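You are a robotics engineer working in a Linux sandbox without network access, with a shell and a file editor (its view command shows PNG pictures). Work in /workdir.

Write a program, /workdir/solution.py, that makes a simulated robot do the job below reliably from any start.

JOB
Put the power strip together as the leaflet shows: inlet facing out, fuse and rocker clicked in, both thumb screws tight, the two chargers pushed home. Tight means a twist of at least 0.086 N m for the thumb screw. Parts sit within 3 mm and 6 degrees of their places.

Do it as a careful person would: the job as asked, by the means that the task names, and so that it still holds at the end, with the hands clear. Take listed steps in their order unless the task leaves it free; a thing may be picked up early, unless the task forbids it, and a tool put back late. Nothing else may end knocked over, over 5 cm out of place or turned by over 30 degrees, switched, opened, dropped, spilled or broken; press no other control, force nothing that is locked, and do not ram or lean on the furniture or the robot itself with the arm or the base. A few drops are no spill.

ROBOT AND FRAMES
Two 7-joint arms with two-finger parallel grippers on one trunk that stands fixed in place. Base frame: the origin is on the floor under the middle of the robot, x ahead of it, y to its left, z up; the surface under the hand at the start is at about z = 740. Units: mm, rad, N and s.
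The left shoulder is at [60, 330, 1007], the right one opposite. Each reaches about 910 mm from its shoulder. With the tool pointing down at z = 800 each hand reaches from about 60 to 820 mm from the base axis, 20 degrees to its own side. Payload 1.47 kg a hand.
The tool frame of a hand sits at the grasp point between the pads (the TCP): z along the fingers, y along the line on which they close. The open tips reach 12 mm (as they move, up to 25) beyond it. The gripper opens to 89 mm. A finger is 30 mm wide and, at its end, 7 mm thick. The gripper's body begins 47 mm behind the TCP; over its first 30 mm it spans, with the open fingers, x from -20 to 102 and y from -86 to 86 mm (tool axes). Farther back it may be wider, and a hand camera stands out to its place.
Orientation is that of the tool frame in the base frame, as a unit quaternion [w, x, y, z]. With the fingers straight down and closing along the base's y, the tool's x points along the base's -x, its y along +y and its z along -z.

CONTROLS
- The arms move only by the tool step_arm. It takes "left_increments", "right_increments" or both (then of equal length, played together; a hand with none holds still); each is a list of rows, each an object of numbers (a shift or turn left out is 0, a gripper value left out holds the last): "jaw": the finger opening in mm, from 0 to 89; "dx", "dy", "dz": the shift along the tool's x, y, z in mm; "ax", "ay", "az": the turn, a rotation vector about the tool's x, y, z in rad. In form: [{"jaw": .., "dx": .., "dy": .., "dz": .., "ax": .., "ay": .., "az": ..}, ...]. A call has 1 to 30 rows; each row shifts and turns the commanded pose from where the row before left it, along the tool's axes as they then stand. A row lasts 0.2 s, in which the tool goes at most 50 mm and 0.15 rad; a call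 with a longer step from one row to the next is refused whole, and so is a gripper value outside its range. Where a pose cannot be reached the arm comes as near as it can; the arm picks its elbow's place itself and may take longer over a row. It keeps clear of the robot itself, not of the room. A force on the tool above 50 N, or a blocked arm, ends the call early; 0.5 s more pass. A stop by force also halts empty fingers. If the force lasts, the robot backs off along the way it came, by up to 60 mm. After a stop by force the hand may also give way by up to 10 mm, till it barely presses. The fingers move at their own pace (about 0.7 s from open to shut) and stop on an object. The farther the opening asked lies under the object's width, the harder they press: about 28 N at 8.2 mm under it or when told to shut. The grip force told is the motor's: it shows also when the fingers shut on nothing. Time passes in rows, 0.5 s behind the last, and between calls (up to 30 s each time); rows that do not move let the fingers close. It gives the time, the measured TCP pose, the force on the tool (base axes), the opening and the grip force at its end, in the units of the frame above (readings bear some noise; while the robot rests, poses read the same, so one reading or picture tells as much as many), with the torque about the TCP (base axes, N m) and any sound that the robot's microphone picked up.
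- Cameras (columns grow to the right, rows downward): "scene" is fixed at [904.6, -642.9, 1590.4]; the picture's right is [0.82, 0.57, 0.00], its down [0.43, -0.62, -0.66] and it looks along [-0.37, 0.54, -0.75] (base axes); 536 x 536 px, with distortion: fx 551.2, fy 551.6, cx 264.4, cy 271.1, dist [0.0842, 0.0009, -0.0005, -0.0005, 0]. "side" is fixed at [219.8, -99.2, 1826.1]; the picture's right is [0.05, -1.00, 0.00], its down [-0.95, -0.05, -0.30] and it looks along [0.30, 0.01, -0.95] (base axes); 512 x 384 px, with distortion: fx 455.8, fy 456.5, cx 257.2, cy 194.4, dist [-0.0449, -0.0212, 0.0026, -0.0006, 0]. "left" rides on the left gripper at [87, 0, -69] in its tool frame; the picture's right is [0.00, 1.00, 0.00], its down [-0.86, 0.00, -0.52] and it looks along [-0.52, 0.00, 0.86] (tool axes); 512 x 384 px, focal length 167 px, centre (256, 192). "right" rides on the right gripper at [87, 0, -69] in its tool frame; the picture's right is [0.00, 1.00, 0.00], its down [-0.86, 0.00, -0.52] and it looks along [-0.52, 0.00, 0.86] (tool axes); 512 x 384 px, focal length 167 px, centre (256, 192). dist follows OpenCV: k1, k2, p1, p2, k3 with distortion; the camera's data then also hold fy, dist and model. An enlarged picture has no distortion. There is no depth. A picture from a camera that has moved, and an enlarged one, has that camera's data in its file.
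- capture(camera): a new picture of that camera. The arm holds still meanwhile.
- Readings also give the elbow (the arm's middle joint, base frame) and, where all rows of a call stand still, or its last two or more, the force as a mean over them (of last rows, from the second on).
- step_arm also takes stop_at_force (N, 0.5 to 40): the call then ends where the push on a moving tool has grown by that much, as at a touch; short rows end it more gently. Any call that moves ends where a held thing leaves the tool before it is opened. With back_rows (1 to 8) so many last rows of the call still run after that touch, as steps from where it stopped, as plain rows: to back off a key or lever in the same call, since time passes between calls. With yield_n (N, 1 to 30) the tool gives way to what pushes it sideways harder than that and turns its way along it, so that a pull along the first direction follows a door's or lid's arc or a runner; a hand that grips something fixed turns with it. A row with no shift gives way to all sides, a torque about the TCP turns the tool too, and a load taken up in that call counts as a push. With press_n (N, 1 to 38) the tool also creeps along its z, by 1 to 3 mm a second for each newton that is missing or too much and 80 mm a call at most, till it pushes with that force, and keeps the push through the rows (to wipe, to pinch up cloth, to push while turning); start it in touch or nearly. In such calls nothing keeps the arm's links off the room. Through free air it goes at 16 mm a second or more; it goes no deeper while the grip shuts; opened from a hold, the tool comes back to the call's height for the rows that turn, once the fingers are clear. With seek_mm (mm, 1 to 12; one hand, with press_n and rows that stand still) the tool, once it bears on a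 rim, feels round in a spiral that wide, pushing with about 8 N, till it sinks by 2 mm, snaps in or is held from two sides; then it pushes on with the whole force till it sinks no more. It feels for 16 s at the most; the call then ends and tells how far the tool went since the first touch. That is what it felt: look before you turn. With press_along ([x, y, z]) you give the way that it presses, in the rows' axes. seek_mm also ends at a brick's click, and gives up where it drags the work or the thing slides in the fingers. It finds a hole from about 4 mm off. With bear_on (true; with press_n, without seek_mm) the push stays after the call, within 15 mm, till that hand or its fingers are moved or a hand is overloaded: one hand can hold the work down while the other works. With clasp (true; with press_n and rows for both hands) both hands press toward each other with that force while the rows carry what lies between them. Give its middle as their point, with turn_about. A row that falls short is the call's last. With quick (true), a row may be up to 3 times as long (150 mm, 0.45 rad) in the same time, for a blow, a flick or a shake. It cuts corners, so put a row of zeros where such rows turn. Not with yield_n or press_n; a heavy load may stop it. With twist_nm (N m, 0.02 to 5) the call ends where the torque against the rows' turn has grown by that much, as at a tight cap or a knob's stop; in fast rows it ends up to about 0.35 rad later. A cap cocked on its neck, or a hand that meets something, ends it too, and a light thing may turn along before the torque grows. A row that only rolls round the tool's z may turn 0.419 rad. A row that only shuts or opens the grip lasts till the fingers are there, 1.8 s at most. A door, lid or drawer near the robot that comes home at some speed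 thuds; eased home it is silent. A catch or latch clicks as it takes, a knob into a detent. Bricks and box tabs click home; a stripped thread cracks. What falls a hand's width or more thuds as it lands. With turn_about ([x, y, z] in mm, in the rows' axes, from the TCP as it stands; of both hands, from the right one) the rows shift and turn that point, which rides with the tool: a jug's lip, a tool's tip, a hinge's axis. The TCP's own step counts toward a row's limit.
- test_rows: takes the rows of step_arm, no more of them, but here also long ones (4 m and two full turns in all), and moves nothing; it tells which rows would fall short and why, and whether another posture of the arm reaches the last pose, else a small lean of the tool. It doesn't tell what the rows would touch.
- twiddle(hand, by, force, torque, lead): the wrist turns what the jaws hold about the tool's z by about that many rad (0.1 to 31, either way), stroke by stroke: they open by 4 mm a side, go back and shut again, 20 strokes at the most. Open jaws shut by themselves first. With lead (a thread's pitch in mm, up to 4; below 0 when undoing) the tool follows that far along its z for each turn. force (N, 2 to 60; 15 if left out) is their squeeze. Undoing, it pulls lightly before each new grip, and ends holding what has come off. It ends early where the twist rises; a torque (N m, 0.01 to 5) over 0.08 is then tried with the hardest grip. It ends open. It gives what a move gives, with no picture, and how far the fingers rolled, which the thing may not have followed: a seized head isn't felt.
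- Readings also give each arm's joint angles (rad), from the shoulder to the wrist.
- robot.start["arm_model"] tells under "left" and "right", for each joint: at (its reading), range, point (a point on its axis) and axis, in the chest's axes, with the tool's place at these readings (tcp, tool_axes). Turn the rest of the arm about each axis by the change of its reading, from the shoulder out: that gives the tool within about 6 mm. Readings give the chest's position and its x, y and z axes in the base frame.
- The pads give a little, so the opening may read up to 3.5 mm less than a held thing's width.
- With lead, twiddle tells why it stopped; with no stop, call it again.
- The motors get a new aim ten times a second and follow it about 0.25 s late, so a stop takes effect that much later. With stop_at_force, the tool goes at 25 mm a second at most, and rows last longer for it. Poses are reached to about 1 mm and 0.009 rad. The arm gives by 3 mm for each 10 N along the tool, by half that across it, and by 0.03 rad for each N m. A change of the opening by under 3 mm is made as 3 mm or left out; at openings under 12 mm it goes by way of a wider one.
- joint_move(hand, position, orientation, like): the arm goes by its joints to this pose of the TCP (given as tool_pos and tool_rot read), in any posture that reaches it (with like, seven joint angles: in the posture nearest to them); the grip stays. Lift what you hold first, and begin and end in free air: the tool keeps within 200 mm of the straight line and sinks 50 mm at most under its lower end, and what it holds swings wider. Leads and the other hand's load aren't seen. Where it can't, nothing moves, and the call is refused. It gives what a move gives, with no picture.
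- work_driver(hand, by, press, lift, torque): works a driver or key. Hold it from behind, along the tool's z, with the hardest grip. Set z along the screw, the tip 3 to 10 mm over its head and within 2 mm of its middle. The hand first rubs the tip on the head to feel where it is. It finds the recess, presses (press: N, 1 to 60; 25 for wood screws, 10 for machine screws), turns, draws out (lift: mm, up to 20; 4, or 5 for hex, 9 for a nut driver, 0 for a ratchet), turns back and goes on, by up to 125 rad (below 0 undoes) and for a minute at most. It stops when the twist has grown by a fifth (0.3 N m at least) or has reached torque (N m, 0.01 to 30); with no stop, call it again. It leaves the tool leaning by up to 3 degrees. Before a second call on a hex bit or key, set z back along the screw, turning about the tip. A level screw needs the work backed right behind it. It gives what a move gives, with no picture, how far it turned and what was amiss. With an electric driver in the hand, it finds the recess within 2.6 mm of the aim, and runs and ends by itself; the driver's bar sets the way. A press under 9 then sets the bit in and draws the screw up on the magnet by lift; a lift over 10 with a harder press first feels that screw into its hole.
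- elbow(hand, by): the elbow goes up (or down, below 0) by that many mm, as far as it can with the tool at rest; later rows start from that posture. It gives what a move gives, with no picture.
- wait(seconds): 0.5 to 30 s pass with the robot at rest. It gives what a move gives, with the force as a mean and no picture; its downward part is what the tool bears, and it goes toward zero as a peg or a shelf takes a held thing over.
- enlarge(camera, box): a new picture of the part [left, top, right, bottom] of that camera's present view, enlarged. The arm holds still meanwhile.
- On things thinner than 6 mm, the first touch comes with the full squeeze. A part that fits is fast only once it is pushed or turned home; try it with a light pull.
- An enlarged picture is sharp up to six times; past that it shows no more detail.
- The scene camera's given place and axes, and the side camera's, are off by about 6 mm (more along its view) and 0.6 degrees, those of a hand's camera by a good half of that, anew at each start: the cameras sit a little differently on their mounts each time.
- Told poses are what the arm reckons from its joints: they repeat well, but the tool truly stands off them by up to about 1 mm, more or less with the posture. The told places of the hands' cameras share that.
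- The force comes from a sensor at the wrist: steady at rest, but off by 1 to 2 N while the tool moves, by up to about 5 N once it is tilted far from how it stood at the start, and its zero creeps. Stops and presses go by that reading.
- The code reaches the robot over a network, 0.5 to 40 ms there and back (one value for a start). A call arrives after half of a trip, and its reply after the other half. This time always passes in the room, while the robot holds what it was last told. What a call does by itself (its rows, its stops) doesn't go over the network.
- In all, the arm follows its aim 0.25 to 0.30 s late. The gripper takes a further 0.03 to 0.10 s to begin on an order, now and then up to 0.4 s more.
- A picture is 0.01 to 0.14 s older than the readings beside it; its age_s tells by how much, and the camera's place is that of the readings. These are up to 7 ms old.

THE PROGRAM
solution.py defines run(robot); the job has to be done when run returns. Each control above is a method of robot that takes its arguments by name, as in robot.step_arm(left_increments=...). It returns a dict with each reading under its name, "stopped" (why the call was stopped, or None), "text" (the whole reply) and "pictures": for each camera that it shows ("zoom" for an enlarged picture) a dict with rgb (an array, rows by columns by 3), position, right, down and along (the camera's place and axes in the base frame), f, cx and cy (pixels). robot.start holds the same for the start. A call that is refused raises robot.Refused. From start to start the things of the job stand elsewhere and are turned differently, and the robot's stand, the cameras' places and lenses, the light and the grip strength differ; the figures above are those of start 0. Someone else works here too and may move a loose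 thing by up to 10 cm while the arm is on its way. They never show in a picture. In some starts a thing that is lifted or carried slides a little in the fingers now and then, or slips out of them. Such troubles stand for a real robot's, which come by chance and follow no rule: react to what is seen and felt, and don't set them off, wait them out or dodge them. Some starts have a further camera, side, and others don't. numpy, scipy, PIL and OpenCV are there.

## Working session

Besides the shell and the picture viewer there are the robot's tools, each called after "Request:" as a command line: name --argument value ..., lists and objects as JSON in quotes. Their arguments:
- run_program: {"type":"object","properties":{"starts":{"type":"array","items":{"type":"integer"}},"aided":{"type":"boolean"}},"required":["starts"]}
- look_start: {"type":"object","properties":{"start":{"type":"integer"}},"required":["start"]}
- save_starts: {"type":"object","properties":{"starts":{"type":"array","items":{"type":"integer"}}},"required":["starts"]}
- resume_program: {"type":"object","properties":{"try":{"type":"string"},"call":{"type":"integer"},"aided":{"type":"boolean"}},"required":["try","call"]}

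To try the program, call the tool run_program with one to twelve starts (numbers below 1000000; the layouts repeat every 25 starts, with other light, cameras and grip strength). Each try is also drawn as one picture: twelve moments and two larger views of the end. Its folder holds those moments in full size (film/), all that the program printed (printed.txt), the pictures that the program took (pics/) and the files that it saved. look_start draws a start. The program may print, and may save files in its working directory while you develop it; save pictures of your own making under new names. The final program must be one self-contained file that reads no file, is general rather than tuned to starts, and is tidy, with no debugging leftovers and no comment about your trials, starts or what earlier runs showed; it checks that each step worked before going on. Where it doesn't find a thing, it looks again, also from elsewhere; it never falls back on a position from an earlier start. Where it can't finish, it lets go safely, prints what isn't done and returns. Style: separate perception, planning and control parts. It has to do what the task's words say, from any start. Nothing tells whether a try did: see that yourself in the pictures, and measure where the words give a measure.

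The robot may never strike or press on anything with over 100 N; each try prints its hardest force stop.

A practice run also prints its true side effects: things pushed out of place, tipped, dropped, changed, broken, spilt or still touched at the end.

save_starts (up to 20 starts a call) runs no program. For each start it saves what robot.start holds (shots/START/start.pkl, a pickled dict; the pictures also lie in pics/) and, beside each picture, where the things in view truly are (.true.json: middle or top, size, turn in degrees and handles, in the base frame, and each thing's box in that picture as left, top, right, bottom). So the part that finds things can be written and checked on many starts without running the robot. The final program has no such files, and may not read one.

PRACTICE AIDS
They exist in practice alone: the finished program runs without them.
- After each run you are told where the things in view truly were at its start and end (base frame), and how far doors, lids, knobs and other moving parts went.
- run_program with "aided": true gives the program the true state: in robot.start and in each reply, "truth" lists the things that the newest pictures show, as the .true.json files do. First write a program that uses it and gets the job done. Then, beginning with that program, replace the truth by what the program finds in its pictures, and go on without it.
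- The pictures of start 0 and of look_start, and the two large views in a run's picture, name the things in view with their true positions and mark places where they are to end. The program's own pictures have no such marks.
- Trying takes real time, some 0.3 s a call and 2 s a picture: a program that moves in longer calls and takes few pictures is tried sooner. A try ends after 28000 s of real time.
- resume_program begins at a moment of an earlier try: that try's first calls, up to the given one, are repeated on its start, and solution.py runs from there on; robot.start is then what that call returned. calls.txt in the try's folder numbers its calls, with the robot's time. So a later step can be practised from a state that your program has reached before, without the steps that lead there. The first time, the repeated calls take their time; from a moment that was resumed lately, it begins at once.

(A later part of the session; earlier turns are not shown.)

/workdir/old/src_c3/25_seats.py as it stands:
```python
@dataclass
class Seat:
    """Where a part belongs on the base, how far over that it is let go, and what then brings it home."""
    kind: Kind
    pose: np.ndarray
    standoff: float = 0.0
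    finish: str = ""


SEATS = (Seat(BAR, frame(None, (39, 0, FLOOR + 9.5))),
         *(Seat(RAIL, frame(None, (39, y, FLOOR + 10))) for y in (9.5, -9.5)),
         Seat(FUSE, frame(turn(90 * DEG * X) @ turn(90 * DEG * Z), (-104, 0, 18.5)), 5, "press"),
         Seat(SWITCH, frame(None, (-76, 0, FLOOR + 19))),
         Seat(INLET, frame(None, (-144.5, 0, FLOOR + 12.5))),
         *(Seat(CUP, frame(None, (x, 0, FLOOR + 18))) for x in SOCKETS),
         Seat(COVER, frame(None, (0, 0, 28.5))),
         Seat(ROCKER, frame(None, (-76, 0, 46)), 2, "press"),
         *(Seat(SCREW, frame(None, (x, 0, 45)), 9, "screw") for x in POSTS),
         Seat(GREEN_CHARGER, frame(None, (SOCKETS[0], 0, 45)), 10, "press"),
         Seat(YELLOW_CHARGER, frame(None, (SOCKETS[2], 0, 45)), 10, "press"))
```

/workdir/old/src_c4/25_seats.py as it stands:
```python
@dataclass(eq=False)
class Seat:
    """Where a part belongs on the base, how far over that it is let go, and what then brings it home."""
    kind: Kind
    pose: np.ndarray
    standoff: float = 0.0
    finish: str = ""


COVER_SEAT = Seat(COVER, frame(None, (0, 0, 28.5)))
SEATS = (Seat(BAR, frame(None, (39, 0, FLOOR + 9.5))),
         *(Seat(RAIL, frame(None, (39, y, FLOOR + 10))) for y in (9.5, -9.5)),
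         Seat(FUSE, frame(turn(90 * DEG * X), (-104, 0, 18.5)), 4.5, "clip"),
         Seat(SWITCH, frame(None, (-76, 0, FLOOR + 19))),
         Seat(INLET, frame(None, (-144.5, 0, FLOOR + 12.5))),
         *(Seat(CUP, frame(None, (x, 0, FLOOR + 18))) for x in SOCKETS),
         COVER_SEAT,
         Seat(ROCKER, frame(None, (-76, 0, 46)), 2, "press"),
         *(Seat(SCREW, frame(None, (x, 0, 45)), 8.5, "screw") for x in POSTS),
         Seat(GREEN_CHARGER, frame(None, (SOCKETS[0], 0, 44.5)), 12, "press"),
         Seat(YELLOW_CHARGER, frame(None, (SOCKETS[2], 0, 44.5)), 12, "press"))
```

```bash
cd /workdir && cat src/90_job.py; ls runs/032_start1550 | head; ls runs/032_start1550/pics | wc -l
```

```text
PUSHES = (8, 14, 19, 24, 29, 34, 38, 38)
SCREW_PITCH, SCREW_TORQUE = 0.7, 0.12
FUSE_PLAY = 0.3
MOST_ATTEMPTS, MOST_TROUBLES = 3, 10


class Assembler(Handler):
    """Fills the seats in their order, and checks each before it goes on."""

    def __init__(self, robot):
        super().__init__(robot)
        self.troubles = dict.fromkeys(SEATS, 0)

    def inspect(self, thing, seat, good):
        """Measures how a part lies in its seat, from other sides too before it is taken not to be good."""
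        misfit = inspect_seat(self.scene, self.arm.camera, thing, seat)
        for yaw in (55 * DEG, -55 * DEG):
            if not (misfit and good(misfit)) and self.look_at(thing.position, 180, yaw, 28 * DEG):
                misfit = inspect_seat(self.scene, self.arm.camera, thing, seat) or misfit
        if not misfit:
            self.scene.forget(thing)
        if not (misfit and good(misfit)):
            raise Trouble(f"the {seat.kind.name} doesn't sit as it should")
        return misfit

    def review(self):
        """Checks that no part has been knocked out of its seat, as far as later ones don't cover it."""
        seated = [thing for seat in SEATS for thing in self.scene.things if thing.seat is seat]
        for k, thing in enumerate(seated):
            if not thing.seat.finish and not any(later.encloses(thing.points).any() for later in seated[k + 1:]):
                seat, thing.seat = thing.seat, None
                self.inspect(thing, seat, Misfit.home)
                thing.seat = seat

    def reach_over(self, thing, seat, height, opening, most_lean, **options):
        """Hovers over a seat. Gives the tool's pose, in the seat's axes, that has the fingertips so high over it."""
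        home = expected_pose(self.scene, seat)
        plan = plan_touch(Room(self.scene, [thing]), self.arm.hand, shifted(home, height * Z), opening, most_lean,
                          **options)
        if not plan:
            raise Trouble(f"no hand reaches the {seat.kind.name} from above")
        hand, tool, joints = plan
        self.use(hand)
        self.hover_over(tool, joints)
        return inverse(home) @ tool

    def centre(self, thing, seat):
        """The fuse has little play between its end stops: pinches its ends till it lies midway between them."""
        error, bias = misfit_of(self.scene, thing, seat).across, 0.0
        for _ in range(4):
            if abs(error) < FUSE_PLAY and not (thing.attempts and not bias):
                break
            on_seat, arm = self.reach_over(thing, seat, 2.8, 32, 0, yaws=2), self.arm
            arm.set_jaw(39)
            arm.feel(self.locate(seat, 18) @ on_seat, 2 * GENTLE)
            for dither in (0.3, 0, 0.5, 0.2, 0.7, 0.1, 0.6, 0.4):
                home = self.locate(seat, 18)
                across = np.cross(Z, home[:3, 0])
                tool = shifted(home @ on_seat, bias * across)
                missing = (tool - arm.camera.last_tool)[:3, 3] @ across
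                if abs(missing) < 0.6 * FUSE_PLAY:
                    break
                arm.move(shifted(tool, 0.5 * missing * across + dither * Z))
            arm.set_jaw(30)
            arm.set_jaw(38)
            self.leave()
            error = self.inspect(thing, seat, Misfit.entered).across
            bias -= 0.6 * error

    def press_till_click(self, tool):
        """Pushes harder and harder toward a pose of the tool, unless the fingers slip past that."""
        for force in PUSHES:
            if not self.clicked() and (self.arm.pose - tool)[2, 3] > -6:
                self.arm.press(force)

    def plug_in(self, thing, seat):
        """Pushes a charger in by its sides, which softens its snap."""
        on_seat, arm = self.reach_over(thing, seat, 18, 48, 0, yaws=2), self.arm
        tool = self.locate(seat) @ on_seat
        arm.set_jaw(48)
        arm.move_warily(shifted(tool, 10 * Z))
        arm.set_jaw(0)
        self.press_till_click(tool)
        arm.set_jaw(48)
        self.leave()

    def push_on(self, thing, seat):
        """Pushes on a part with shut fingers. Tells whether they feel it to be all the way down."""
        top = (seat.kind.shape.points @ seat.pose[2, :3]).max()
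        on_seat, arm = self.reach_over(thing, seat, top, 0, 30 * DEG), self.arm
        tool = self.locate(seat) @ on_seat
        arm.set_jaw(0)
        arm.move_warily(shifted(tool, (seat.standoff + 7) * Z))
        arm.feel(shifted(tool, -5 * Z))
        self.press_till_click(tool)
        down = abs(arm.pose - tool)[2, 3] < 0.7
        self.leave()
        return down

    def click_in(self, thing, seat):
        self.inspect(thing, seat, Misfit.entered)
        if seat.finish == "clip":
            self.centre(thing, seat)
        thing.attempts += 1
        push = self.plug_in if seat.finish == "plug" and thing.attempts == 1 else self.push_on
        down = push(thing, seat)
        if not (self.clicked() or (down and thing.attempts == MOST_ATTEMPTS)):
            raise Trouble(f"the {seat.kind.name} didn't click")

    def tighten(self, thing, seat):
        """Turns a screw down by its head till it is tight. One that binds before it is down is backed off first."""
        self.inspect(thing, seat, Misfit.entered)
        on_seat, arm, tight = self.reach_over(thing, seat, 3, 18, 0), self.arm, False
        for _ in range(8):
            misfit = inspect_seat(self.scene, arm.camera, thing, seat)
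            if tight and not (misfit and misfit.high > 2):
                return self.leave()
            if tight:
                arm.twiddle(-7, -SCREW_PITCH, 2 * SCREW_TORQUE)
            elif misfit and misfit.entered():
                arm.set_jaw(min(arm.opening, 34))
                place = carry(expected_pose(self.scene, seat), on_seat[:3, 3]) + max(misfit.high, 0) * Z
                arm.move_warily(frame(arm.aim[:3, :3], place))
            else:
                raise Trouble("the thumb screw isn't seen to stand in its hole")
            tight = arm.twiddle(16, SCREW_PITCH, SCREW_TORQUE)
        thing.attempts += 1
        raise Trouble("the thumb screw doesn't come tight")

    def clicked(self):
        return any(arm.heard_click for arm in self.arms.values())

    def supply(self, seat):
        """Gives the part that has entered a seat, after bringing one there if none has."""
        scene, kind = self.scene, seat.kind
        self.look_for_lost()
        if kind in scene.last_places or not scene.spare(kind):
            self.find(kind)
        for thing in scene.spare(kind):
            misfit = misfit_of(scene, thing, seat)
            stuck = thing.attempts == MOST_ATTEMPTS and not self.clicked()
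            if (misfit.entered() if seat.finish else misfit.home()) and not stuck:
                return thing
        afresh = self.troubles[seat] % 3 == 2
        while strays := [thing for thing in scene.strays() if afresh or thing.kind is not kind]:
            self.bring(strays[:1])
        if self.troubles[seat] and not scene.strays():
            self.review()
        if not scene.spare(kind):
            raise Trouble(f"the {kind.name} was lost from sight")
        thing = self.bring(scene.strays() or scene.spare(kind), seat)
        thing.attempts = 0
        return thing

    def fill(self, seat):
        thing = self.supply(seat)
        if seat.finish == "screw":
            self.tighten(thing, seat)
        elif not seat.finish:
            self.inspect(thing, seat, Misfit.home)
        elif not self.clicked():
            self.click_in(thing, seat)
        thing.seat, thing.pose = seat, expected_pose(self.scene, seat)
        for arm in self.arms.values():
            arm.heard_click = False

    def open_seats(self):
        return [seat for seat in SEATS if all(thing.seat is not seat for thing in self.scene.things)]

    def assemble(self):
        self.prepare()
        self.survey()
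        self.find(BASE)
        while seats := self.open_seats():
            try:
                self.intent = None
                self.fill(seats[0])
            except Trouble as trouble:
                print(f"{seats[0].kind.name}: {trouble}")
                self.troubles[seats[0]] += 1
                if self.troubles[seats[0]] == MOST_TROUBLES:
                    raise
                if self.intent is not None:
                    self.scene.setbacks.append(self.intent)
                place = self.arm.pose[:3, 3]
                self.free_hand()
                self.look_over(place, 330)


def run(robot):
    assembler = Assembler(robot)
    try:
        assembler.assemble()
    except Trouble as trouble:
        print(f"Giving up: {trouble}")
    finally:
        assembler.free_hand()
        with suppress(Trouble):
            assembler.park()
        left = ", ".join(seat.kind.name for seat in assembler.open_seats())
        print(f"Not done: {left}" if left else "The power strip is assembled.")
calls.txt
f0059_rescan.jpg
f0070_rescan.jpg
f0076_rescan.jpg
f0086_rescan.jpg
f0087_rescan.jpg
f0088_rescan.jpg
f0089_rescan.jpg
f0090_rescan.jpg
f0091_rescan.jpg
1204
```

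```bash
cd /workdir && sed -n 672,1000p runs/032_start1550/log.txt | grep -v "^ *fit\|enlarge\|capture" | cut -c1-200 | head -150
```

```text
  #556 t744.0 step r n2 j72.0  [ 698.3 -137.2  817.7] F [ 0.  -0.4  0.2] w 71.6 0.0 
  #557 t744.7 step r n1 j  [ 698.3 -137.1  817.6] F [ 0.1 -0.2  0.2] w 71.6 0.1 
  #558 t747.3 step r n10 j {'stop_at_force': 5} [ 698.6 -137.3  768.9] F [ 0.1 -0.4  0.5] w 71.6 0.0 
  #559 t748.8 step r n4 j0.0  [ 698.6 -137.3  768.9] F [-0.2 -0.4  0.1] w 58.1 28.1 
  #560 t750.1 step r n4 j  [ 697.9 -137.1  798.7] F [ 0.4 -0.2 -1.4] w 58.1 28.1 
  TRUE strip cover [ 698. -137.  783.  -85.    0.]
  #562 t751.6 join r n0 j  [ 696.9 -136.7  839.1] F [ 0.4 -0.2 -0.8] w 58.1 28.3 dq 0.03
  #563 t752.9 join r n0 j  [585.9 -79.8 845.8] F [ 0.3 -0.3 -1. ] w 58.1 28.0 dq 0.01
  TRUE strip cover [586. -79. 830. -90.   0.]
  #565 t754.3 step r n1 j  [604.5 -71.1 845.3] F [ 0.   0.  -0.9] w 58.1 27.9 
LETGO 10 [16.95 10.03 -0.1 ]
  #566 t755.4 step r n2 j72.1  [604.3 -71.1 845.2] F [ 0.2 -0.2  0.1] w 72.3 0.1 
  #567 t757.4 step r n4 j0.0  [604.3 -71.1 845.1] F [ 0.1 -0.2  0.1] w 0.0 22.5 
>> cover: let go on purpose
  FORGET cover [604. -71. 830.] assemble
  #568 t758.7 step r n4 j  [603.9 -71.3 876. ] F [ 0.  -0.1 -0.2] w 0.0 22.9 
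  #569 t760.2 step r n5 j  [604.2 -71.5 920.8] F [ 0.3 -0.3  0. ] w 0.0 22.2 
  #570 t762.4 step r n5 j89.0  [604.6 -71.6 920.7] F [ 0.1 -0.2  0.2] w 88.8 0.1 
  #571 t764.9 join r n0 j  [530.5 -70.8 986.7] F [ 0.4 -0.2 -0.1] w 88.8 0.1 dq 0.06
  TRUE switch block [585.  -4. 772.  90.   0.]
  TRUE socket cup [ 584. -187.  771.  -90.    0.]
  TRUE strip cover [715. -84. 756. -91. 180.]
  ident#576 cover e0.94 c0.92 seen1.00 s0.89 [715. -84. 757.] [ 0. -0. -1.]
  #580 t770.2 join r n0 j  [713.8 -82.3 870.9] F [ 0.4 -0.2  0.2] w 88.8 0.0 dq 0.02
  #582 t773.1 join r n0 j  [703.5 -88.7 870.7] F [ 0.5 -0.3  0.1] w 88.8 0.1 dq 0.02
  #584 t776.0 join r n0 j  [713.7 -86.5 870.3] F [0.  0.  0.1] w 88.8 0.1 dq 0.02
  STUDIED cover s0.77 kept True [714.96 -84.43 756.5 ] -91 180 11s
== state 10b call 585 cpu 220
STEP 10 cover
  misfit [ 0.29 -0.06 -0.01  0.22]
  misfit [-0.31  0.16  0.01  0.31]
  misfit [0.98 0.03 0.13 0.14]
  misfit [ 1.39 -0.01  0.16  0.1 ]
  misfit [0.81 0.03 0.07 0.28]
  misfit None
  #596 t793.8 join r n0 j  [ 581.  -191.7  867.4] F [ 0.2 -0.3  0.4] w 88.8 0.0 dq 0.02
  misfit [-0.21 -0.01 -0.04  0.48]
 plan cover [714.96 -84.43 756.5 ] 1.0s ('right', 'w', 3.0, 'lean', 15, 75, 'cost', 29.17, False, array([  0.32, 158.5 ,  31.5 ]))
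  #599 t798.1 join r n0 j  [ 704.1 -243.   837.1] F [ 0.4 -0.4 -0.1] w 88.8 0.1 dq 0.02
  #601 t800.2 step r n4 j17.0  [ 704.  -243.   837.2] F [ 0.2 -0.4  0.3] w 16.8 0.1 
  #602 t801.0 step r n1 j  [ 704.7 -243.2  837.1] F [ 0.4 -0.6  0. ] w 16.8 0.1 
  #603 t803.5 step r n10 j {'stop_at_force': 5} [ 705.1 -243.7  787.4] F [ 0.4 -0.4  0.4] w 16.8 0.1 
  #604 t804.6 step r n2 j0.0  [ 705.1 -243.7  787.2] F [ 0.5 -0.3  0.3] w 2.6 25.7 
  #605 t806.0 step r n4 j  [ 704.4 -242.9  816.6] F [ 0.4 -0.2 -1. ] w 3.3 25.1 
  TRUE strip cover [715. -84. 779. -91. 178.]
  #607 t809.5 join r n0 j  [ 437.3 -335.8  898.1] F [ 0.6  0.2 -1.1] w 3.3 25.1 dq 0.09
  #608 t810.9 join r n0 j  [ 437.1 -336.1  807.2] F [ 0.8 -0.1 -1.4] w 3.3 25.2 dq 0.03
  TRUE strip cover [ 588. -391.  800.  149.   93.]
  #610 t812.8 join r n0 j  [ 436.5 -337.4  827.7] F [ 0.6 -0.3 -0.9] w 3.3 25.4 dq 0.02
  TRUE strip cover [ 586. -396.  807.  151.  122.]
  #612 t816.5 join r n0 j  [ 437.3 -335.9  838.6] F [ 0.4 -0.1 -0.7] w 3.3 25.5 dq 0.02
  TRUE strip cover [ 583. -401.  810.  151.  138.]
  #614 t817.7 join r n0 j  [ 436.3 -335.7  847.8] F [ 0.5 -0.3 -0.9] w 3.3 24.9 dq 0.02
  TRUE strip cover [ 582. -402.  820.  150.  138.]
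>> cover: the cover can't be set down as it sits in the fingers
  FORGET cover [ 589. -389.  799.] assemble
  #616 t819.3 step r n4 j  [ 437.  -336.9  878.4] F [ 0.7 -0.2 -1.4] w 3.3 25.0 
  #617 t820.2 join r n0 j  [ 447.1 -326.8  868.6] F [ 0.4 -0.4 -0.9] w 3.3 25.6 dq 0.01
  #618 t827.1 step r n30 j {'stop_at_force': 3.5} [ 445.4 -326.7  799. ] F [0.4 0.  0.8] w 3.3 24.8  stopped in row 30 (right hand): force
  #619 t828.2 step r n2 j15.3  [ 445.3 -326.7  799. ] F [ 0.6 -0.3  0.4] w 15.8 0.1 
  #620 t829.8 step r n5 j  [ 445.8 -327.2  843.7] F [ 0.5 -0.3  0.2] w 15.8 0.1 
  #621 t831.7 step r n4 j89.0  [ 445.4 -327.2  843.6] F [ 0.5 -0.4  0.2] w 88.8 0.0 
  #622 t834.2 join r n0 j  [ 362.7 -336.3  987. ] F [ 0.3 -0.1  0. ] w 88.8 0.1 dq 0.01
  ident#627 cover e0.96 c0.79 seen0.56 s0.81 [ 597. -381.  757.] [ 0.  0. -1.]
  ident#628 cover e0.83 c0.23 seen0.62 s0.35 [ 541. -114.  822.] [ 0.02  1.   -0.03]
  ident#631 thumb screw e0.79 c0.72 seen1.00 s0.63 [ 431. -155.  749.] [ 1. -0. -0.]
  ident#632 thumb screw e0.31 c0.57 seen1.00 s0.21 [ 558. -222.  795.] [ 1.    0.   -0.02]
  ident#633 thumb screw e0.31 c0.49 seen0.67 s0.19 [ 590. -227.  759.] [ 1.    0.   -0.02]
  ident#634 thumb screw e0.30 c0.35 seen1.00 s0.15 [ 554. -134.  797.] [ 1.   -0.   -0.05]
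  ident#635 thumb screw e0.28 c0.36 seen1.00 s0.14 [ 551. -180.  805.] [ 1.    0.   -0.04]
  #636 t845.9 join r n0 j  [ 595.9 -378.1  870.6] F [ 0.4 -0.2  0.5] w 88.8 0.1 dq 0.01
  #638 t848.7 join r n0 j  [ 598.6 -380.5  870.6] F [ 0.3 -0.3  0.3] w 88.8 0.0 dq 0.05
  #640 t851.4 join r n0 j  [ 595.6 -382.6  870.6] F [ 0.2 -0.5  0.3] w 88.8 0.0 dq 0.02
  STUDIED cover s0.78 kept True [ 596.77 -381.56  756.5 ] 153 180 10s
== state 10c call 641 cpu 244
STEP 10 cover
  misfit None
  #644 t864.7 join r n0 j  [580.4  -9.1 868.6] F [ 0.6 -0.6 -0.1] w 88.8 0.0 dq 0.01
  misfit [ 0.37 -0.1   0.03  1.11]
  misfit [-0.13 -0.04  0.06  0.04]
  misfit [ 0.35 -0.31  0.08  0.22]
  misfit [-0.12 -0.82  0.1   0.15]
  misfit [-0.64 -1.12  0.01  0.1 ]
  misfit None
  #657 t869.1 join r n0 j  [ 581.6 -194.6  867.2] F [ 0.5 -0.3  0.2] w 88.8 0.1 dq 0.01
  misfit [-2.21 -0.7   0.03  0.14]
 plan cover [ 596.77 -381.56  756.5 ] 0.5s ('right', 'w', 3.0, 'lean', 30, 60, 'cost', 28.56, False, array([   6.62, -158.5 ,   25.05]))
  #660 t872.8 join r n0 j  [ 451.1 -316.9  830.8] F [ 0.8 -0.4  0.5] w 88.8 0.1 dq 0.08
  #662 t874.9 step r n4 j17.0  [ 451.7 -316.5  831.3] F [ 0.6 -0.5  0.5] w 17.2 0.1 
  #663 t875.6 step r n1 j  [ 453.  -315.7  831.3] F [ 0.6 -0.3  0.5] w 17.2 0.1 
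  #664 t878.4 step r n11 j {'stop_at_force': 5} [ 451.9 -316.3  781.7] F [ 0.6 -0.3  0.5] w 17.2 0.1 
  #665 t879.5 step r n2 j0.0  [ 451.7 -316.2  781.7] F [ 0.4 -0.2  0.5] w 2.6 25.0 
  #666 t880.9 step r n4 j  [ 451.1 -316.1  811.4] F [ 0.6 -0.4 -0.9] w 3.3 25.0 
  TRUE strip cover [ 596. -380.  783.  154.  179.]
  REFUSED joint_move it found no way there; nothing moved
  #668 t884.0 join r n0 j  [ 631.9 -367.   886.9] F [ 0.7 -0.2 -1. ] w 3.3 25.3 dq 0.02
  #669 t886.5 join r n0 j  [ 711.  -477.3  806. ] F [ 0.5 -0.2 -1.1] w 3.3 25.5 dq 0.02
  TRUE strip cover [ 586. -376.  798.  -30.   90.]
  #671 t888.7 join r n0 j  [ 709.5 -482.7  829. ] F [ 0.5 -0.3 -0.8] w 3.3 25.9 dq 0.01
  TRUE strip cover [ 583. -383.  814.  -30.  106.]
  #673 t891.4 step r n5 j {'stop_at_force': 5} [ 709.4 -483.   806.1] F [ 0.5 -0.3 -0.5] w 3.3 25.3 
  #674 t893.7 step r n9 j {'stop_at_force': 3.5} [ 709.7 -482.7  796.6] F [ 0.7 -0.1 -1. ] w 3.3 25.3 
  #675 t894.9 step r n2 j13.3  [ 709.6 -482.8  796.5] F [ 0.7 -0.3  0.4] w 12.9 0.0 
  #676 t896.6 step r n6 j  [ 708.7 -483.   847.7] F [ 0.7 -0.3  0.3] w 12.9 0.0 
  #677 t898.8 step r n5 j89.0  [ 708.9 -482.6  847.9] F [ 0.6 -0.2  0.3] w 88.8 0.0 
 plan cover [ 587.08 -376.24  769.  ] 1.1s ('right', 'w', 10.0, 'lean', 45, 45, 'cost', 12.95, False, array([-21.78,   7.  ,  31.66]))
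  #678 t900.3 join r n0 j  [ 708.4 -482.1  937.7] F [ 0.8 -0.9  0.3] w 88.8 0.0 dq 0.01
  #679 t901.9 join r n0 j  [ 630.7 -364.4  871.1] F [ 0.6 -0.3  0.3] w 88.8 0.1 dq 0.02
  #680 t903.5 join r n0 j  [ 599.8 -340.1  916.2] F [-0.3  0.  -0.2] w 88.8 0.0 dq 0.01
  #681 t904.4 join r n0 j  [ 599.6 -339.5  825.7] F [-0.4  0.1 -0.4] w 88.8 0.1 dq 0.03
  #683 t907.9 join r n0 j  [ 650.8 -413.2  896.5] F [ 0.1 -0.4  0.1] w 88.8 0.0 dq 0.01
  ident#689 cover e0.95 c0.87 seen0.86 s0.86 [ 602. -354.  757.] [ 0. -0. -1.]
  ident#690 thumb screw e0.06 c0.40 seen1.00 s0.03 [ 611. -719.  749.] [ 1.   -0.    0.04]
  ident#691 thumb screw e0.42 c0.54 seen0.93 s0.28 [ 598. -215.  768.] [1. 0. 0.]
  ident#692 thumb screw e0.60 c0.85 seen0.53 s0.53 [ 561. -198.  762.] [ 1.  0. -0.]
  ident#693 thumb screw e0.45 c0.92 seen0.47 s0.42 [ 564. -201.  755.] [ 0.04  0.01 -1.  ]
  ident#694 thumb screw e0.55 c0.96 seen0.64 s0.53 [ 610. -213.  768.] [1. 0. 0.]
  #695 t915.1 join r n0 j  [ 600.7 -351.2  871.6] F [ 0.2 -0.2  0.2] w 88.8 0.1 dq 0.01
  #697 t917.9 join r n0 j  [ 603.8 -353.5  871.4] F [ 0.1 -0.3  0.4] w 88.8 0.1 dq 0.02
  #699 t920.7 join r n0 j  [ 600.8 -356.4  870.9] F [ 0.2 -0.3  0.4] w 88.8 0.0 dq 0.03
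  STUDIED cover s0.77 kept True [ 601.36 -353.95  756.5 ] -29 180 16s
  #701 t939.8 join r n0 j  [ 599.4 -339.6  826.1] F [-0.6  0.  -0.3] w 88.8 0.2 dq 0.02
 plan cover [ 601.5  -357.58  756.28] 0.6s ('right', 'w', 3.0, 'lean', 30, 60, 'cost', 28.62, False, array([  6.62, 158.5 ,  25.05]))
  #703 t941.4 join r n0 j  [ 598.5 -340.2  865.9] F [-0.3 -0.2 -0.5] w 88.8 0.0 dq 0.01
  #704 t944.6 join r n0 j  [ 736.1 -441.6  831.5] F [ 0.7 -0.3  0.3] w 88.8 0.0 dq 0.02
  #706 t946.6 step r n4 j17.0  [ 735.9 -441.9  831.5] F [ 0.6 -0.1  0.2] w 16.8 0.1 
  #707 t947.4 step r n1 j  [ 736.8 -436.7  831.3] F [ 0.2 -0.4  0.4] w 16.8 0.2 
  #708 t949.9 step r n10 j {'stop_at_force': 5} [ 736.7 -436.3  781.3] F [ 0.6 -0.3  0.6] w 16.8 0.0 
  #709 t951.3 step r n2 j0.0  [ 736.6 -436.3  781.3] F [0.6 0.  0.7] w 2.6 24.6 
  #710 t952.6 step r n4 j  [ 736.4 -435.9  811. ] F [ 0.6 -0.3 -1. ] w 3.3 25.4 
  TRUE strip cover [ 601. -353.  783.  -29.  179.]
  #712 t954.6 join r n0 j  [ 684.2 -446.   840.1] F [-1.4  0.2 -7.4] w 0.0 22.8 dq 3.29 stopped (right hand): the held thing left the tool
>> cover: the part slipped from the fingers
  FORGET cover [ 529. -410.  821.] assemble
  #713 t956.0 step r n4 j  [ 693.7 -446.6  905.6] F [ 0.4 -0.2  0.1] w 0.0 22.7 
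  #714 t957.5 step r n5 j  [ 691.2 -446.   950.3] F [0.5 0.1 0.1] w 0.0 22.8 
  #715 t959.7 step r n5 j89.0  [ 691.3 -446.   950.7] F [ 0.5 -0.3  0.7] w 88.8 0.1 
  #716 t962.2 join r n0 j  [ 610.5 -446.3  987. ] F [ 0.4 -0.2  0.1] w 88.8 0.1 dq 0.06
  ident#721 cover e0.95 c0.78 seen0.92 s0.80 [ 586. -373.  757.] [-0. -0. -1.]
  ident#722 thumb screw e0.80 c0.85 seen1.00 s0.70 [ 431. -155.  749.] [ 1.  0. -0.]
  #723 t966.8 join r n0 j  [ 584.5 -371.2  871.1] F [ 0.2 -0.3  0.3] w 88.8 0.1 dq 0.05
  #725 t969.6 join r n0 j  [ 587.6 -372.6  870.4] F [ 0.4 -0.3  0.5] w 88.8 0.0 dq 0.02
  #727 t972.4 join r n0 j  [ 584.4 -375.5  870.8] F [ 0.3 -0.2  0.4] w 88.8 0.0 dq 0.06
  STUDIED cover s0.77 kept True [ 585.82 -373.5   756.5 ] -26 180 10s
== state 10d call 728 cpu 286
STEP 10 cover
  misfit None
  #731 t986.6 join r n0 j  [581.3 -10.7 868.7] F [ 0.1 -0.4  0.1] w 88.8 0.0 dq 0.02
  misfit [ 0.27 -0.1  -0.01  1.04]
  misfit [0.13 0.23 0.07 0.06]
```

```bash
cd /workdir && cat dev/pic.py; ls runs/032_start1550 | grep -v "^f[0-9]"; ls runs/032_start1550/film; ls runs/032_start1550/pics | sed -n 640,660p
```

```text
#!/usr/bin/env python3
# dev/pic.py RUNGLOB cols scale call...   (call 'pN' = panorama from N..N+3) -> v/a.png
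import glob,cv2,numpy as np,sys
R=glob.glob(f'/workdir/runs/{sys.argv[1]}*')[0];cols,sc=int(sys.argv[2]),float(sys.argv[3])
ns=[int(l.split()[0]) for l in open(R+'/calls.txt') if 'enlarge' in l];fs=sorted(glob.glob(R+'/pics/*_zoom.png'),key=lambda f:int(f.split('/')[-1][:-9]));F=dict(zip(ns[-len(fs):],fs));L=[]
for a in sys.argv[4:]:
    if a[0]=='p': n=int(a[1:]);t=[cv2.imread(F[n+k]) for k in range(4)];im=np.vstack([np.hstack(t[:2]),np.hstack(t[2:])])
    elif a[0]=='f': im=cv2.imread(glob.glob(f'{R}/f{int(a[1:]):04d}_*')[0])
    else: im=cv2.imread(F[int(a)])
    im=cv2.resize(im,(int(512*sc),int(384*sc)),interpolation=cv2.INTER_AREA);cv2.putText(im,a,(3,im.shape[0]-5),0,.5,(255,255,0),1);L.append(im)
while len(L)%cols:L.append(np.zeros_like(L[0]))
cv2.imwrite('/workdir/v/a.png',np.vstack([np.hstack(L[i:i+cols]) for i in range(0,len(L),cols)]))
calls.txt
film
film.png
fits.pkl
log.txt
pics
printed.txt
solution.py
state_0.pkl
state_1.pkl
state_10.pkl
state_10b.pkl
state_10c.pkl
state_10d.pkl
state_10e.pkl
state_10f.pkl
state_10g.pkl
state_10h.pkl
state_10i.pkl
state_10j.pkl
state_2.pkl
state_3.pkl
state_4.pkl
state_5.pkl
state_5b.pkl
state_6.pkl
state_6b.pkl
state_7.pkl
state_8.pkl
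state_8b.pkl
state_9.pkl
state_9b.pkl
state_end.pkl
00_0s.png
01_39s.png
02_81s.png
03_140s.png
04_238s.png
05_344s.png
06_484s.png
07_666s.png
08_875s.png
09_1098s.png
10_1284s.png
11_1478s.png
450_zoom.png
452_zoom.json
452_zoom.png
453_zoom.json
453_zoom.png
454_zoom.json
454_zoom.png
455_zoom.json
455_zoom.png
456_zoom.json
456_zoom.png
457_zoom.json
457_zoom.png
458_zoom.json
458_zoom.png
459_zoom.json
459_zoom.png
461_zoom.json
461_zoom.png
463_zoom.json
463_zoom.png
```

```bash
cd /workdir && cat src/60_plan.py
```

```text
LEAST_PLAY = 5
STOP_COST = 1.5
PAD_HALF_WIDTH, PAD_INSET = 15, 1.5


@dataclass
class Grip:
    """The tool's pose in a part's axes, the part's width between the pads, and how poor the hold is."""
    tool: np.ndarray
    width: float
    cost: float

    def opening(self, play=LEAST_PLAY):
        return max(self.width + play, 12)


def grips_on_pinch(kind, pinch, axis):
    """Grips on two opposite faces: from all round, shallow and deep, and with the pads' middles or their sides."""
    middle, half = (pinch.low + pinch.high) / 2, (pinch.high - pinch.low) / 2
    across, width = np.eye(3)[axis], 2 * half[axis]
    face = np.array(list(itertools.product(*([0] if i == axis else spread(-half[i], half[i], 1) for i in range(3)))))
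    hand = hand_shape(round(width) + 2, round(width) + LEAST_PLAY)
    approaches = [*turns(across, np.arange(24) * 15 * DEG) @ np.roll(across, 1),
                  *(-up for up in kind.rests if up @ across == 0 and np.abs(up).max() < 1)]
    for ahead, flip in itertools.product(approaches, (1,) if kind.symmetry == ROUND and axis < 2 else (1, -1)):
        axes = np.array([np.cross(flip * across, ahead), flip * across, ahead]).T
        sideways, _, deep = (face @ axes).T
        for reach, slide in itertools.product((3, 5, 7, 9, 12, 15, 18, 22, 26), (0, 6, -6, 11, -11, 14, -14)):
            tip = deep.min() + reach
            inset = np.minimum(PAD_HALF_WIDTH - np.abs(sideways - slide), tip - PAD_INSET - deep)
            touched = face[inset > 0]
            tool = frame(axes, middle + axes @ (slide, 0, tip - fingertip(width)))
            if len(touched) > 3 and hand.gap_to(carry(inverse(tool @ FINGER_AXES), kind.shape.points), 1) > 0.3:
                lever = length(np.cross(touched.mean(0) + middle, across))
                cost = (2.5 + 0.1 * lever) / length(touched.std(0)) + 2 / inset.max() + 0.025 * abs(slide)
                yield Grip(tool, width, cost)


class Grips:
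    """Grips, with their tool poses, their costs and the corners of their hands as arrays."""

    def __init__(self, grips):
        self.each = grips
        self.tools, self.costs = np.array([grip.tool for grip in grips]), np.float32([grip.cost for grip in grips])
        self.outlines = np.array([carry(grip.tool, hand_outline(grip.width, grip.opening())) for grip in grips])


@lru_cache(maxsize=None)
def grips_of(kind):
    return Grips([replace(grip, cost=grip.cost + drawback) for pinch, axis, drawback in kind.pinches
                  for grip in grips_on_pinch(kind, pinch, axis) if grip.cost < 4])


@dataclass
class Hold:
    """A part's pose and the posture of the arm that holds it there."""
    part: np.ndarray
    joints: np.ndarray


@dataclass
class Transfer:
    """One carry of a part: which hand takes it how, where from and where to, and the cost of its whole route."""
    hand: str
    grip: Grip
    source: Hold
    target: Hold
    cost: float
    final: bool


class Placement:
    """A part at a pose, and what it costs either hand to hold it there by each grip.

    The costs begin as estimates and are worked out in full only for the grips that come into question."""
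    ALLOWANCE = 0.4

    def __init__(self, room, kind, pose, grips, in_seat=False):
        self.room, self.grips, self.joints = room, grips, {}
        twins = pose @ kind.twins
        self.twins = twins[(np.abs(twins[:, 2, :3] @ grips.tools[:, :3, 1].T) < 0.55).any(1)]
        tools = self.twins[:, None] @ grips.tools
        lean, cant = np.arccos(np.clip(-tools[..., 2, 2], -1, 1)), np.abs(tools[..., 2, 1])
        height = (grips.outlines @ self.twins[:, 2, :3].T).min(1).T + pose[2, 3] - TABLE
        fit = (height > 0.1) & (lean < 92 * DEG) & (cant < 0.55) & (in_seat * grips.costs < MAKESHIFT)
        costs = np.where(fit, grips.costs / 2, np.inf) + room.misgivings(tools)
        costs += (1.0 if in_seat else 0.6) * lean ** 2 + 3 * cant + 0.6 / np.clip(height, 1, 4)
        flanges = tools[..., :3, 3] - WRIST_TO_TCP[2] * tools[..., :3, 2]
        self.costs = self.ALLOWANCE + np.float32([
            costs + np.interp(length(flanges - SHOULDERS[hand]), (660, 725), (0, 0.3), right=np.inf) for hand in HANDS])
        self.lowest = self.costs.min(1, initial=np.inf)

    def work_out(self, hand, twin, index):
        grip = self.grips.each[index]
        tool = self.twins[twin] @ grip.tool
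        gap, joints, cost = self.room.gap(tool, grip.width, grip.opening()), None, np.inf
        if gap > 0.2:
            joints, cost = self.room.working_posture(HANDS[hand], tool)
        else:
            self.costs[:, twin, index] = np.inf
        self.joints[hand, twin, index] = joints
        self.costs[hand, twin, index] += cost + closeness(gap) - self.ALLOWANCE
        self.lowest[:, index] = self.costs[:, :, index].min(1)

    def hold(self, hand, index):
        """The cheapest way for a hand to hold the part by a grip, or None if its cost had to be worked out first."""
        key = hand, self.costs[hand, :, index].argmin(), index
        return Hold(self.twins[key[1]], self.joints[key]) if key in self.joints else self.work_out(*key)


def closeness(gap):
    """The cost of passing things so closely."""
    return 2.5 / (gap + 0.3) - 0.39


def cheapest_route(source, stops, targets, limit):
    """The first carry of the cheapest route to one of the targets, by way of any of the stops."""
    nodes = [source, *targets, *stops]
    lowest = np.array([node.lowest.ravel() for node in nodes])
    links = np.array([(row + lowest).min(1) for row in lowest], float)
    while targets:
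        costs, before = dijkstra(links + STOP_COST, indices=0, return_predecessors=True)
        route = [1 + costs[1:1 + len(targets)].argmin()]
        if costs[route[0]] - STOP_COST >= limit:
            break
        while route[0]:
            route.insert(0, before[route[0]])
        keys = [(node, *divmod((lowest[a] + lowest[b]).argmin(), len(source.grips.each)))
                for a, b in itertools.pairwise(route) for node in (a, b)]
        changed = next((node for node, hand, index in [keys[-1], *keys] if not nodes[node].hold(hand, index)), None)
        if changed is None:
            _, hand, index = keys[0]
            return Transfer(HANDS[hand], source.grips.each[index], source.hold(hand, index),
                            nodes[route[1]].hold(hand, index), costs[route[-1]] - STOP_COST, len(route) == 2)
        lowest[changed] = nodes[changed].lowest.ravel()
        links[changed] = links[:, changed] = (lowest[changed] + lowest).min(1)
    return None


def bare_spots(room, outline, drawbacks=None):
    """Places on the table for the middle of an outline, the best first: with room around it, and close to it."""
    places, middle = room.places[::4, ::4][room.elbow_room[::4, ::4] > 25], outline.mean(0)[:2]
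    space = np.minimum(room.elbow_room[room.cells(places[:, None] + outline[:, :2] - middle)].min(1), 55)
    costs = drawbacks(places) if drawbacks else 0.1 * length(places - middle)
    costs = costs + sum(30 * (length(places - tool[:2, 3]) < 50) for tool in room.scene.setbacks)
    return places[np.argsort(costs - space + 1e3 * (space < 15))]


def table_stops(room, kind, near, grips):
    """Free places to put a part down, in each way that it can lie: close to a point, and where both hands reach."""
    def reaches(places):
        return np.array([length(places - SHOULDERS[hand][:2]) for hand in HANDS])

    wishes = (lambda places: 0.1 * np.abs(reaches(places).min(0) - 480) + 0.03 * length(places - near[:2]),
              lambda places: 0.15 * np.maximum(reaches(places).max(0), 560))
    stops = []
    for up, yaw in itertools.product(kind.rests + kind.unsteady, np.arange(12) * 30 * DEG):
        if abs(up[2]) < 1 or yaw < 1.99 * np.pi / kind.symmetry:
            rotation = turn(yaw * Z) @ turn(aligning(up, Z))
            outline = kind.shape.points[some_of(len(kind.shape.points), 80)] @ rotation.T
            for place in {tuple(bare_spots(room, outline, wish)[0] - outline.mean(0)[:2]) for wish in wishes}:
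                stops.append(Placement(room, kind, resting(kind, rotation, place, TABLE), grips))
    return stops


def plan_transfer(scene, thing, goal=None):
    """The next carry that brings a part toward a goal pose or, if there is none, out of the way."""
    room, kind, grips = Room(scene, [thing]), thing.kind, grips_of(thing.kind)
    source = Placement(room, kind, thing.pose, grips)
    if goal is None:
        aside = cheapest_route(source, [], table_stops(room, kind, thing.position, grips), 40)
        return aside and replace(aside, final=False)
    targets = [Placement(room, kind, goal, grips, in_seat=True)]
    direct = cheapest_route(source, [], targets, 9)
    if direct and direct.cost < 5:
        return direct
    stops = table_stops(room, kind, thing.position, grips)
    return cheapest_route(source, stops, targets, direct.cost if direct else 40) or direct


def best_hold(placements, hand, limit):
    """The best hold at one of these placements for a hand that has its part already, and so only one grip."""
    key = HANDS.index(hand), 0
    while (best := min(placements, key=lambda placement: placement.lowest[key])).lowest[key] < limit:
        if hold := best.hold(*key):
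            return hold
    return None


def revise_transfer(scene, held, transfer, goal):
    """The carry as it can still be made if the part has come to sit otherwise in the fingers, or None."""
    room, kind, grip = Room(scene, [held.thing]), held.thing.kind, replace(transfer.grip, tool=inverse(held.pose))
    tips = corners_of(box(16, grip.width / 2, around(fingertip(grip.width), 1), ""))
    if length(carry(grip.tool, tips) - carry(transfer.grip.tool, tips)).max() < 2:
        return transfer
    grips = Grips([replace(grip, cost=0)])
    for pose, limit in ((goal, 9 if transfer.final else 3), (transfer.target.part, 9)):
        if pose is not None and (hold := best_hold([Placement(room, kind, pose, grips)], transfer.hand, limit)):
            return replace(transfer, grip=grip, target=hold, final=pose is goal)
    hold = best_hold(table_stops(room, kind, held.thing.position, grips), transfer.hand, 9)
    return hold and replace(transfer, grip=grip, target=hold, final=False)


def plan_fetch(scene, things, goal):
    """The thing to take next and its carry: the handiest of these things, or one in their way, or one to topple."""
    gaps = {other: min(other.distance_to(thing.position) for thing in things)
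            for other in scene.things if other.loose and other not in things}
    neighbours = sorted((other for other in gaps if gaps[other] < 65), key=gaps.get)
    upturned = [thing for thing in things if thing.kind.unsteady and thing.pose[2, 2] < -0.5]
    for candidates, aim in [(things, goal), *(([other], None) for other in upturned + neighbours[:2])]:
        plans = [(thing, transfer) for thing in candidates if (transfer := plan_transfer(scene, thing, aim))]
        if plans:
            return min(plans, key=lambda plan: plan[1].cost)
    return None, None


def plan_touch(room, busy_hand, spot, opening, most_lean, yaws=12):
    """The hand, the tool's pose and the posture for bringing the fingertips down on a spot.

    The fingers close along the spot's y, or one of so many directions spread evenly from there."""
    options, point = [], spot[:3, 3]
    for hand, lean, yaw in itertools.product(HANDS, np.arange(0, most_lean + 0.01, 5 * DEG), np.arange(yaws) / yaws):
        rotation = turn((2 * np.pi * yaw + heading(spot[:3, 0])) * Z) @ FINGERS_DOWN
        axis = unit(np.cross(Z, SHOULDERS[hand] - point))
        rotation = turn(lean * max([*rotation.T, *-rotation.T], key=axis.dot)) @ rotation
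        tips = hand_outline(opening, opening) @ rotation.T
        tool = frame(rotation, point - tips[tips[:, 2] < tips[:, 2].min() + 0.5].mean(0))
        joints, cost = room.working_posture(hand, tool, 52)
        cost += 4 * lean + 20 * abs(rotation[2, 0]) + 0.3 * (hand != busy_hand) + room.misgivings(tool)
        if cost < np.inf:
            options.append((cost + closeness(room.gap(tool, opening, opening)), hand, tool, joints))
    return min(options, key=lambda option: option[0])[1:] if options else None
```

```bash
cd /workdir && cat src/20_parts.py src/25_seats.py
```

```text
@dataclass(eq=False)
class Kind:
    """A kind of thing. A part's z points up as it is fitted, and its x runs along the strip, away from the inlet."""
    name: str
    shape: Shape
    colour: str                 # the one it is spotted by
    rests: tuple = (Z,)         # which of its directions may point up when it lies free, the likeliest first
    symmetry: int = 1           # how many turns about its z leave it as it was
    pinches: tuple = ()
    reversible: bool = False    # whether it is the same upside down
    unsteady: tuple = ()        # directions that may point up when it is let go, for it then falls into a rest

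    @property
    def long(self):
        return self.shape.radius > 80

    @cached_property
    def twins(self):
        turns = [turn(Z * 2 * np.pi * k / self.symmetry) for k in range(self.symmetry)]
        return np.array([frame(t) for t in turns + [t @ turn(np.pi * X) for t in turns if self.reversible]])


def pinches(*spans, **drawbacks):
    """A box whose opposite faces the pads may take, with the drawback of doing so across each axis that is named."""
    return tuple((box(*spans, ""), "xyz".index(axis), drawback) for axis, drawback in drawbacks.items())


def charger(colour):
    solids = [box(12.8, 18, (2, 32), colour, bevel=3.8), rod(0, 0, 17.9, (-15.2, 2), colour, bevel=1.0),
              *mirrored(Y, rod(0, 9.5, 2, (-32, -15.2), "steel", bevel=0.8))]
    return Kind(colour + " charger", Shape(solids), colour, (unit(X - 0.176 * Z), Y, -Z), 2,
                pinches(9, 18, (5, 29), y=0.1) + pinches(12.8, 14, (5, 29), x=0.1) + pinches(1.5, 9.5, 32, z=1.5))


TABLE = 740
FLOOR = 6
SOCKETS = (-30, 16, 62, 108)
POSTS = (-126, 145)
ROUND = 24
MAKESHIFT = 6       # the drawback of a pinch that only serves to fetch a part nearer

BASE = Kind("base", Shape([
    box(178, 47, (-7, 0), "wood"), *mirrored(X, box((160, 172), 20, (0, 8), "wood")),
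    *mirrored(X, *mirrored(Y, box((100, 150), (29.2, 41), (0, 8), "wood"))),
    box(160, 29, (0, FLOOR), "white"), box((-160, -157), 22.55, (FLOOR, 12), "white"),
    box((153.7, 160), 22.55, (FLOOR, 12), "white"), box((153.7, 156.3), 22.55, (12, 16.2), "white"),
    box((-132.05, -130.5), 15.7, (FLOOR, 12.4), "white"),
    box(around(-76, 13.7), 17.7, (FLOOR, 13.1), "white"), box(around(-76, 11.5), 15.5, (FLOOR, 13.1), "", hollow=True),
    box((-56.65, -54.45), 15.3, (FLOOR, 11.2), "white"), box((132.45, 134.65), 15.3, (FLOOR, 11.2), "white"),
    *(solid for x in POSTS for solid in (rod(x, 0, 4.2, (FLOOR, 30.3), "white"), rod(x, 0, 4.2, (30.3, 42), "yellow"),
                                         rod(x, 0, 2.2, (31, 42), "", hollow=True))),
    *mirrored(Y, box(160, (22.55, 29), (FLOOR, 12), "white"), box(156.3, (22.55, 25.4), (12, 16.2), "white"),
              box((-156.3, -153.7), (16.2, 22.55), (12, 16.2), "white"),
              box((-157, -132.05), (13.5, 15.7), (FLOOR, 12.4), "white"),
              box((-54.45, 132.45), (3.6, 5.5), (FLOOR, 11.2), "white"),
              box((-54.45, 132.45), (13.45, 15.3), (FLOOR, 11.2), "white"),
              *(box(around(x, 1.5), (15.3, 22.55), (FLOOR, 13.1), "white") for x in range(-53, 132, 46)),
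              box(around(-104, 5.9), around(12, 2.85), (FLOOR, 21.4), "yellow"),
              box(around(-104, 3.9), around(12, 2.85), (16.8, 21.4), "", hollow=True),
              box(around(-104, 4), (16.6, 18.5), (FLOOR, 20.1), "white"))], 2.5), "white")
RACK = Kind("rack", Shape([
    box(100, 104, (0, 8), "wood"), box((-100, -44), 104, (8, 22.5), "wood"),
    *mirrored(Y, *(box(around(x + side, 2.25), around(76, 7.9), (8, 12.2), "wood")
                   for x in (-10, 34, 80) for side in (-6.65, 6.65)))], 2.5), "wood")
CRADLE = Kind("cradle", Shape([box(14, 11, (0, 9.7), "wood"), *mirrored(X, box((3.9, 14), 11, (9.7, 12), "wood"))]),
              "wood", symmetry=2)
LEAFLET = Kind("leaflet", Shape([box((0, 20), 220, (0, 330), "white")], 7), "white")
LEAFLET_LEAN = 20 * DEG

BAR = Kind("earth bar",
           Shape([box(93, 3, (-9.5, -6.5), "copper"), box(6.75, 1.3, (-6.5, 9.5), "copper")], 1, most_samples=30),
           "copper", (Z, unit(Y - 0.105 * Z)), 2,
           (*pinches(6.75, 1.3, (-6.5, 9.5), x=0, y=1.5), *pinches(14, 3, (-9.5, -6.5), y=MAKESHIFT),
            *pinches(around(25, 14), 3, (-9.5, -6.5), z=MAKESHIFT)), unsteady=(unit(0.58 * Y + Z), unit(0.58 * Y - Z)))
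RAIL = Kind("rail", Shape([box(93, 3.45, (-10, -7), "yellow"),
                           *mirrored(X, *(box((x + 2.7 * side, x + 4.25 * side), 3.45, (-7, 10), "yellow")
                                          for x in (23, 69) for side in (1, -1)))]), "yellow", (Z, Y), 2,
            (*pinches(around(23, 4.25), 3.45, (-7, 10), x=0, y=1.5), *pinches(14, 3.45, (-10, -7), y=MAKESHIFT),
             *pinches(around(69, 4.25), 3.45, (-7, 10), x=MAKESHIFT),
             *pinches(around(46, 14), 3.45, (-10, -7), z=MAKESHIFT)), unsteady=(unit(0.58 * Y - Z),))
FUSE = Kind("fuse", Shape([rod(0, 0, 2.85, 10, "white"), *mirrored(Z, rod(0, 0, 3.15, (10, 16), "steel"))], 1), "white",
            (X,), ROUND, pinches(0.5, 3.15, 16, y=3) + pinches(2.5, 2.5, 16, z=0.1), reversible=True)
SWITCH = Kind("switch block", Shape([box(10.85, 14.85, (-19, 13.2), "blue"), box(2.93, 4.9, (13.2, 19), "white")]),
              "blue", (Z, X, Y), 2, pinches(11, 15, (-19, 13.2), x=0, y=0.1))
INLET = Kind("inlet", Shape([box(11.86, 12.87, 12.5, "black")],
                            printed_outline=[(x, y, 12.52) for x, y in (
                                (-8.3, 0), (1, 7.6), (1, 2.85), (8.3, 2.85), (8.3, -2.85), (1, -2.85), (1, -7.6))]),
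             "black", (Z, -Z, X, -X, Y, -Y), 1, pinches(12, 13, 12.5, x=0, y=0.1))
CUP = Kind("socket cup", Shape([box(20.82, 21.82, (2, 18), "grey"), rod(0, 0, 19, (5.8, 18), "", hollow=True),
                                *mirrored(Y, rod(0, 9.5, 2.83, (2, 5.8), "", hollow=True),
                                          box(20.82, (19, 21.82), (-18, 2), "grey"))]), "grey",
           (Z, X, Y, -Z), 2, pinches(21, 22, 18, y=0.1) + pinches(21, 22, (2, 18), x=0.1))
COVER = Kind("cover", Shape([box(160, 29, 16.5, "white"), box(157, 26, (-16.5, 14), "", hollow=True),
                             box(around(-76, 9.6), 13.8, (14, 16.5), "", hollow=True),
                             *(rod(x, 0, 2.5, (14, 16.5), "", hollow=True) for x in POSTS),
                             *(rod(x, 0, 19.2, (14, 16.5), "", hollow=True) for x in SOCKETS)], 2.5), "white",
             (Z, Y, -Y, -Z), 1, (*pinches(16, 29, 16.5, y=0.1), *pinches(around(-7, 5), 4, (14, 16.5), x=MAKESHIFT),
                                 *pinches((157, 160), 26, (-16.5, 14), x=2 * MAKESHIFT)))
ROCKER = Kind("rocker", Shape([box(8.84, 12.84, (-8, -1.7), "red"), box(8.62, 12.62, (-1.7, 7.65), "red")]), "red",
              (Z, X, Y, -Z), 2, pinches(9, 13, 8, x=0, y=0.1))
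SCREW = Kind("thumb screw", Shape([rod(0, 0, 8.89, (0.96, 11.04), "black"), rod(0, 0, 7.92, (0, 12), "black"),
                                   rod(0, 0, 1.9, (-12.2, 0), "steel", bevel=0.9)], 1), "black",
             (X, -Z), ROUND, (*pinches(1.5, 9, (1, 11), y=0.1), *pinches(1.5, 1.5, 12, z=0.1),
                              *pinches(0.5, 1.9, (-11, 0), y=MAKESHIFT)))
GREEN_CHARGER, YELLOW_CHARGER = charger("green"), charger("yellow")

WIDEST = 89
FINGER_AXES = frame(np.array([X, Z, -Y]).T)
CAMERA_IN_TOOL = frame(turn(-31.13 * DEG * Y) @ turn(90 * DEG * Z), (87, 0, -69))


def fingertip(opening):
    """How far the tips reach past the TCP: the fingers swing on links."""
    return np.sqrt(55 ** 2 - (opening / 2 - 9.035) ** 2) - 30.04


def plate(half, end, radius, z):
    """A layer of a finger, with its two rounded corners."""
    return [box(half, (end - 39, end - radius), z, "black"), box(half - radius, (end - radius, end), z, "black"),
            *mirrored(X, rod(half - radius, end - radius, radius, z, "black"))]


def finger_shape(opening):
    """Both fingers as the camera sees them, in FINGER_AXES."""
    tip, face = fingertip(opening), opening / 2
    return Shape(mirrored(Z, *plate(14.62, tip - 1.49, 2.8, (face, face + 2)),
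                          *plate(15.86, tip, 4.16, (face + 2, face + 6.93)),
                          *plate(7.8, tip - 8.35, 5.6, (face + 6.93, face + 13.9))))


@lru_cache(maxsize=None)
def hand_shape(shut, opened, with_camera=True):
    """The room that a hand takes while it goes between two openings, in FINGER_AXES."""
    tip, back, inner, outer = fingertip(shut), fingertip(opened), shut / 2, opened / 2
    camera = [box((70, 103), (-102, -60), 17, "black"), box((38, 70), (-128, -90), 8, "black")] if with_camera else []
    return Shape([*mirrored(Z, *plate(15.9, tip, 4.2, (inner, outer + 7)),
                            box(8, (back - 40, tip - 8), (inner, outer + 14), "black"),
                            box(14, (back - 53, tip - 38), (inner, outer + 24), "black"),
                            box(14, (back - 95, tip - 53), (6, outer + 42), "black")),
                  box(24, (-80, -46), 54, "white"), box(38, (-200, -80), 54, "white"),
                  box((-57, -30), (-122, -79), 17, "black"), *camera])


def hand_outline(shut, opened):
    """The points of a hand that stand out, in the tool's axes."""
    tip, back, side = fingertip(shut), fingertip(opened), opened / 2
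    return np.vstack([list(itertools.product(xs, (y, -y), (z,))) for xs, y, z in (
        ((-12.5, 12.5), side + 7, tip), ((-15.9, 15.9), side + 7, tip - 2.3), ((-14, 14), side + 24, tip - 38),
        ((-14, 14), side + 42, back - 53), ((-24, 24), 54, -46), ((-38, 38), 54, -80), ((-38, 38), 54, -200),
        ((-57,), 17, -79), ((-57,), 17, -122), ((70, 103), 17, -60), ((103,), 17, -102))])


@dataclass(eq=False)
class Seat:
    """Where a part belongs, in the base's axes."""
    kind: Kind
    pose: np.ndarray
    standoff: float = 0.0       # how far over that it is let go
    finish: str = ""            # what then brings it home
    way_in: tuple = ()          # offsets that it passes on its way down, to keep clear of what stands close


COVER_SEAT = Seat(COVER, frame(None, (0, 0, 28.5)), way_in=((-2.5, 0, 24), (-2.5, 0, 9), (0, 0, 7)))
SEATS = (Seat(BAR, frame(None, (39, 0, FLOOR + 9.5))),
         *(Seat(RAIL, frame(None, (39, y, FLOOR + 10))) for y in (9.5, -9.5)),
         Seat(FUSE, frame(turn(90 * DEG * X), (-104, 0, 18.5)), 4.5, "clip"),
         Seat(SWITCH, frame(None, (-76, 0, FLOOR + 19))),
         Seat(INLET, frame(None, (-144.5, 0, FLOOR + 12.5))),
         *(Seat(CUP, frame(None, (x, 0, FLOOR + 18))) for x in SOCKETS),
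         COVER_SEAT,
         Seat(ROCKER, frame(None, (-76, 0, 46)), 2, "press"),
         *(Seat(SCREW, frame(None, (x, 0, 45)), 5, "screw") for x in POSTS),
         Seat(GREEN_CHARGER, frame(None, (SOCKETS[0], 0, 44.5)), 12, "plug"),
         Seat(YELLOW_CHARGER, frame(None, (SOCKETS[2], 0, 44.5)), 12, "plug"))
```

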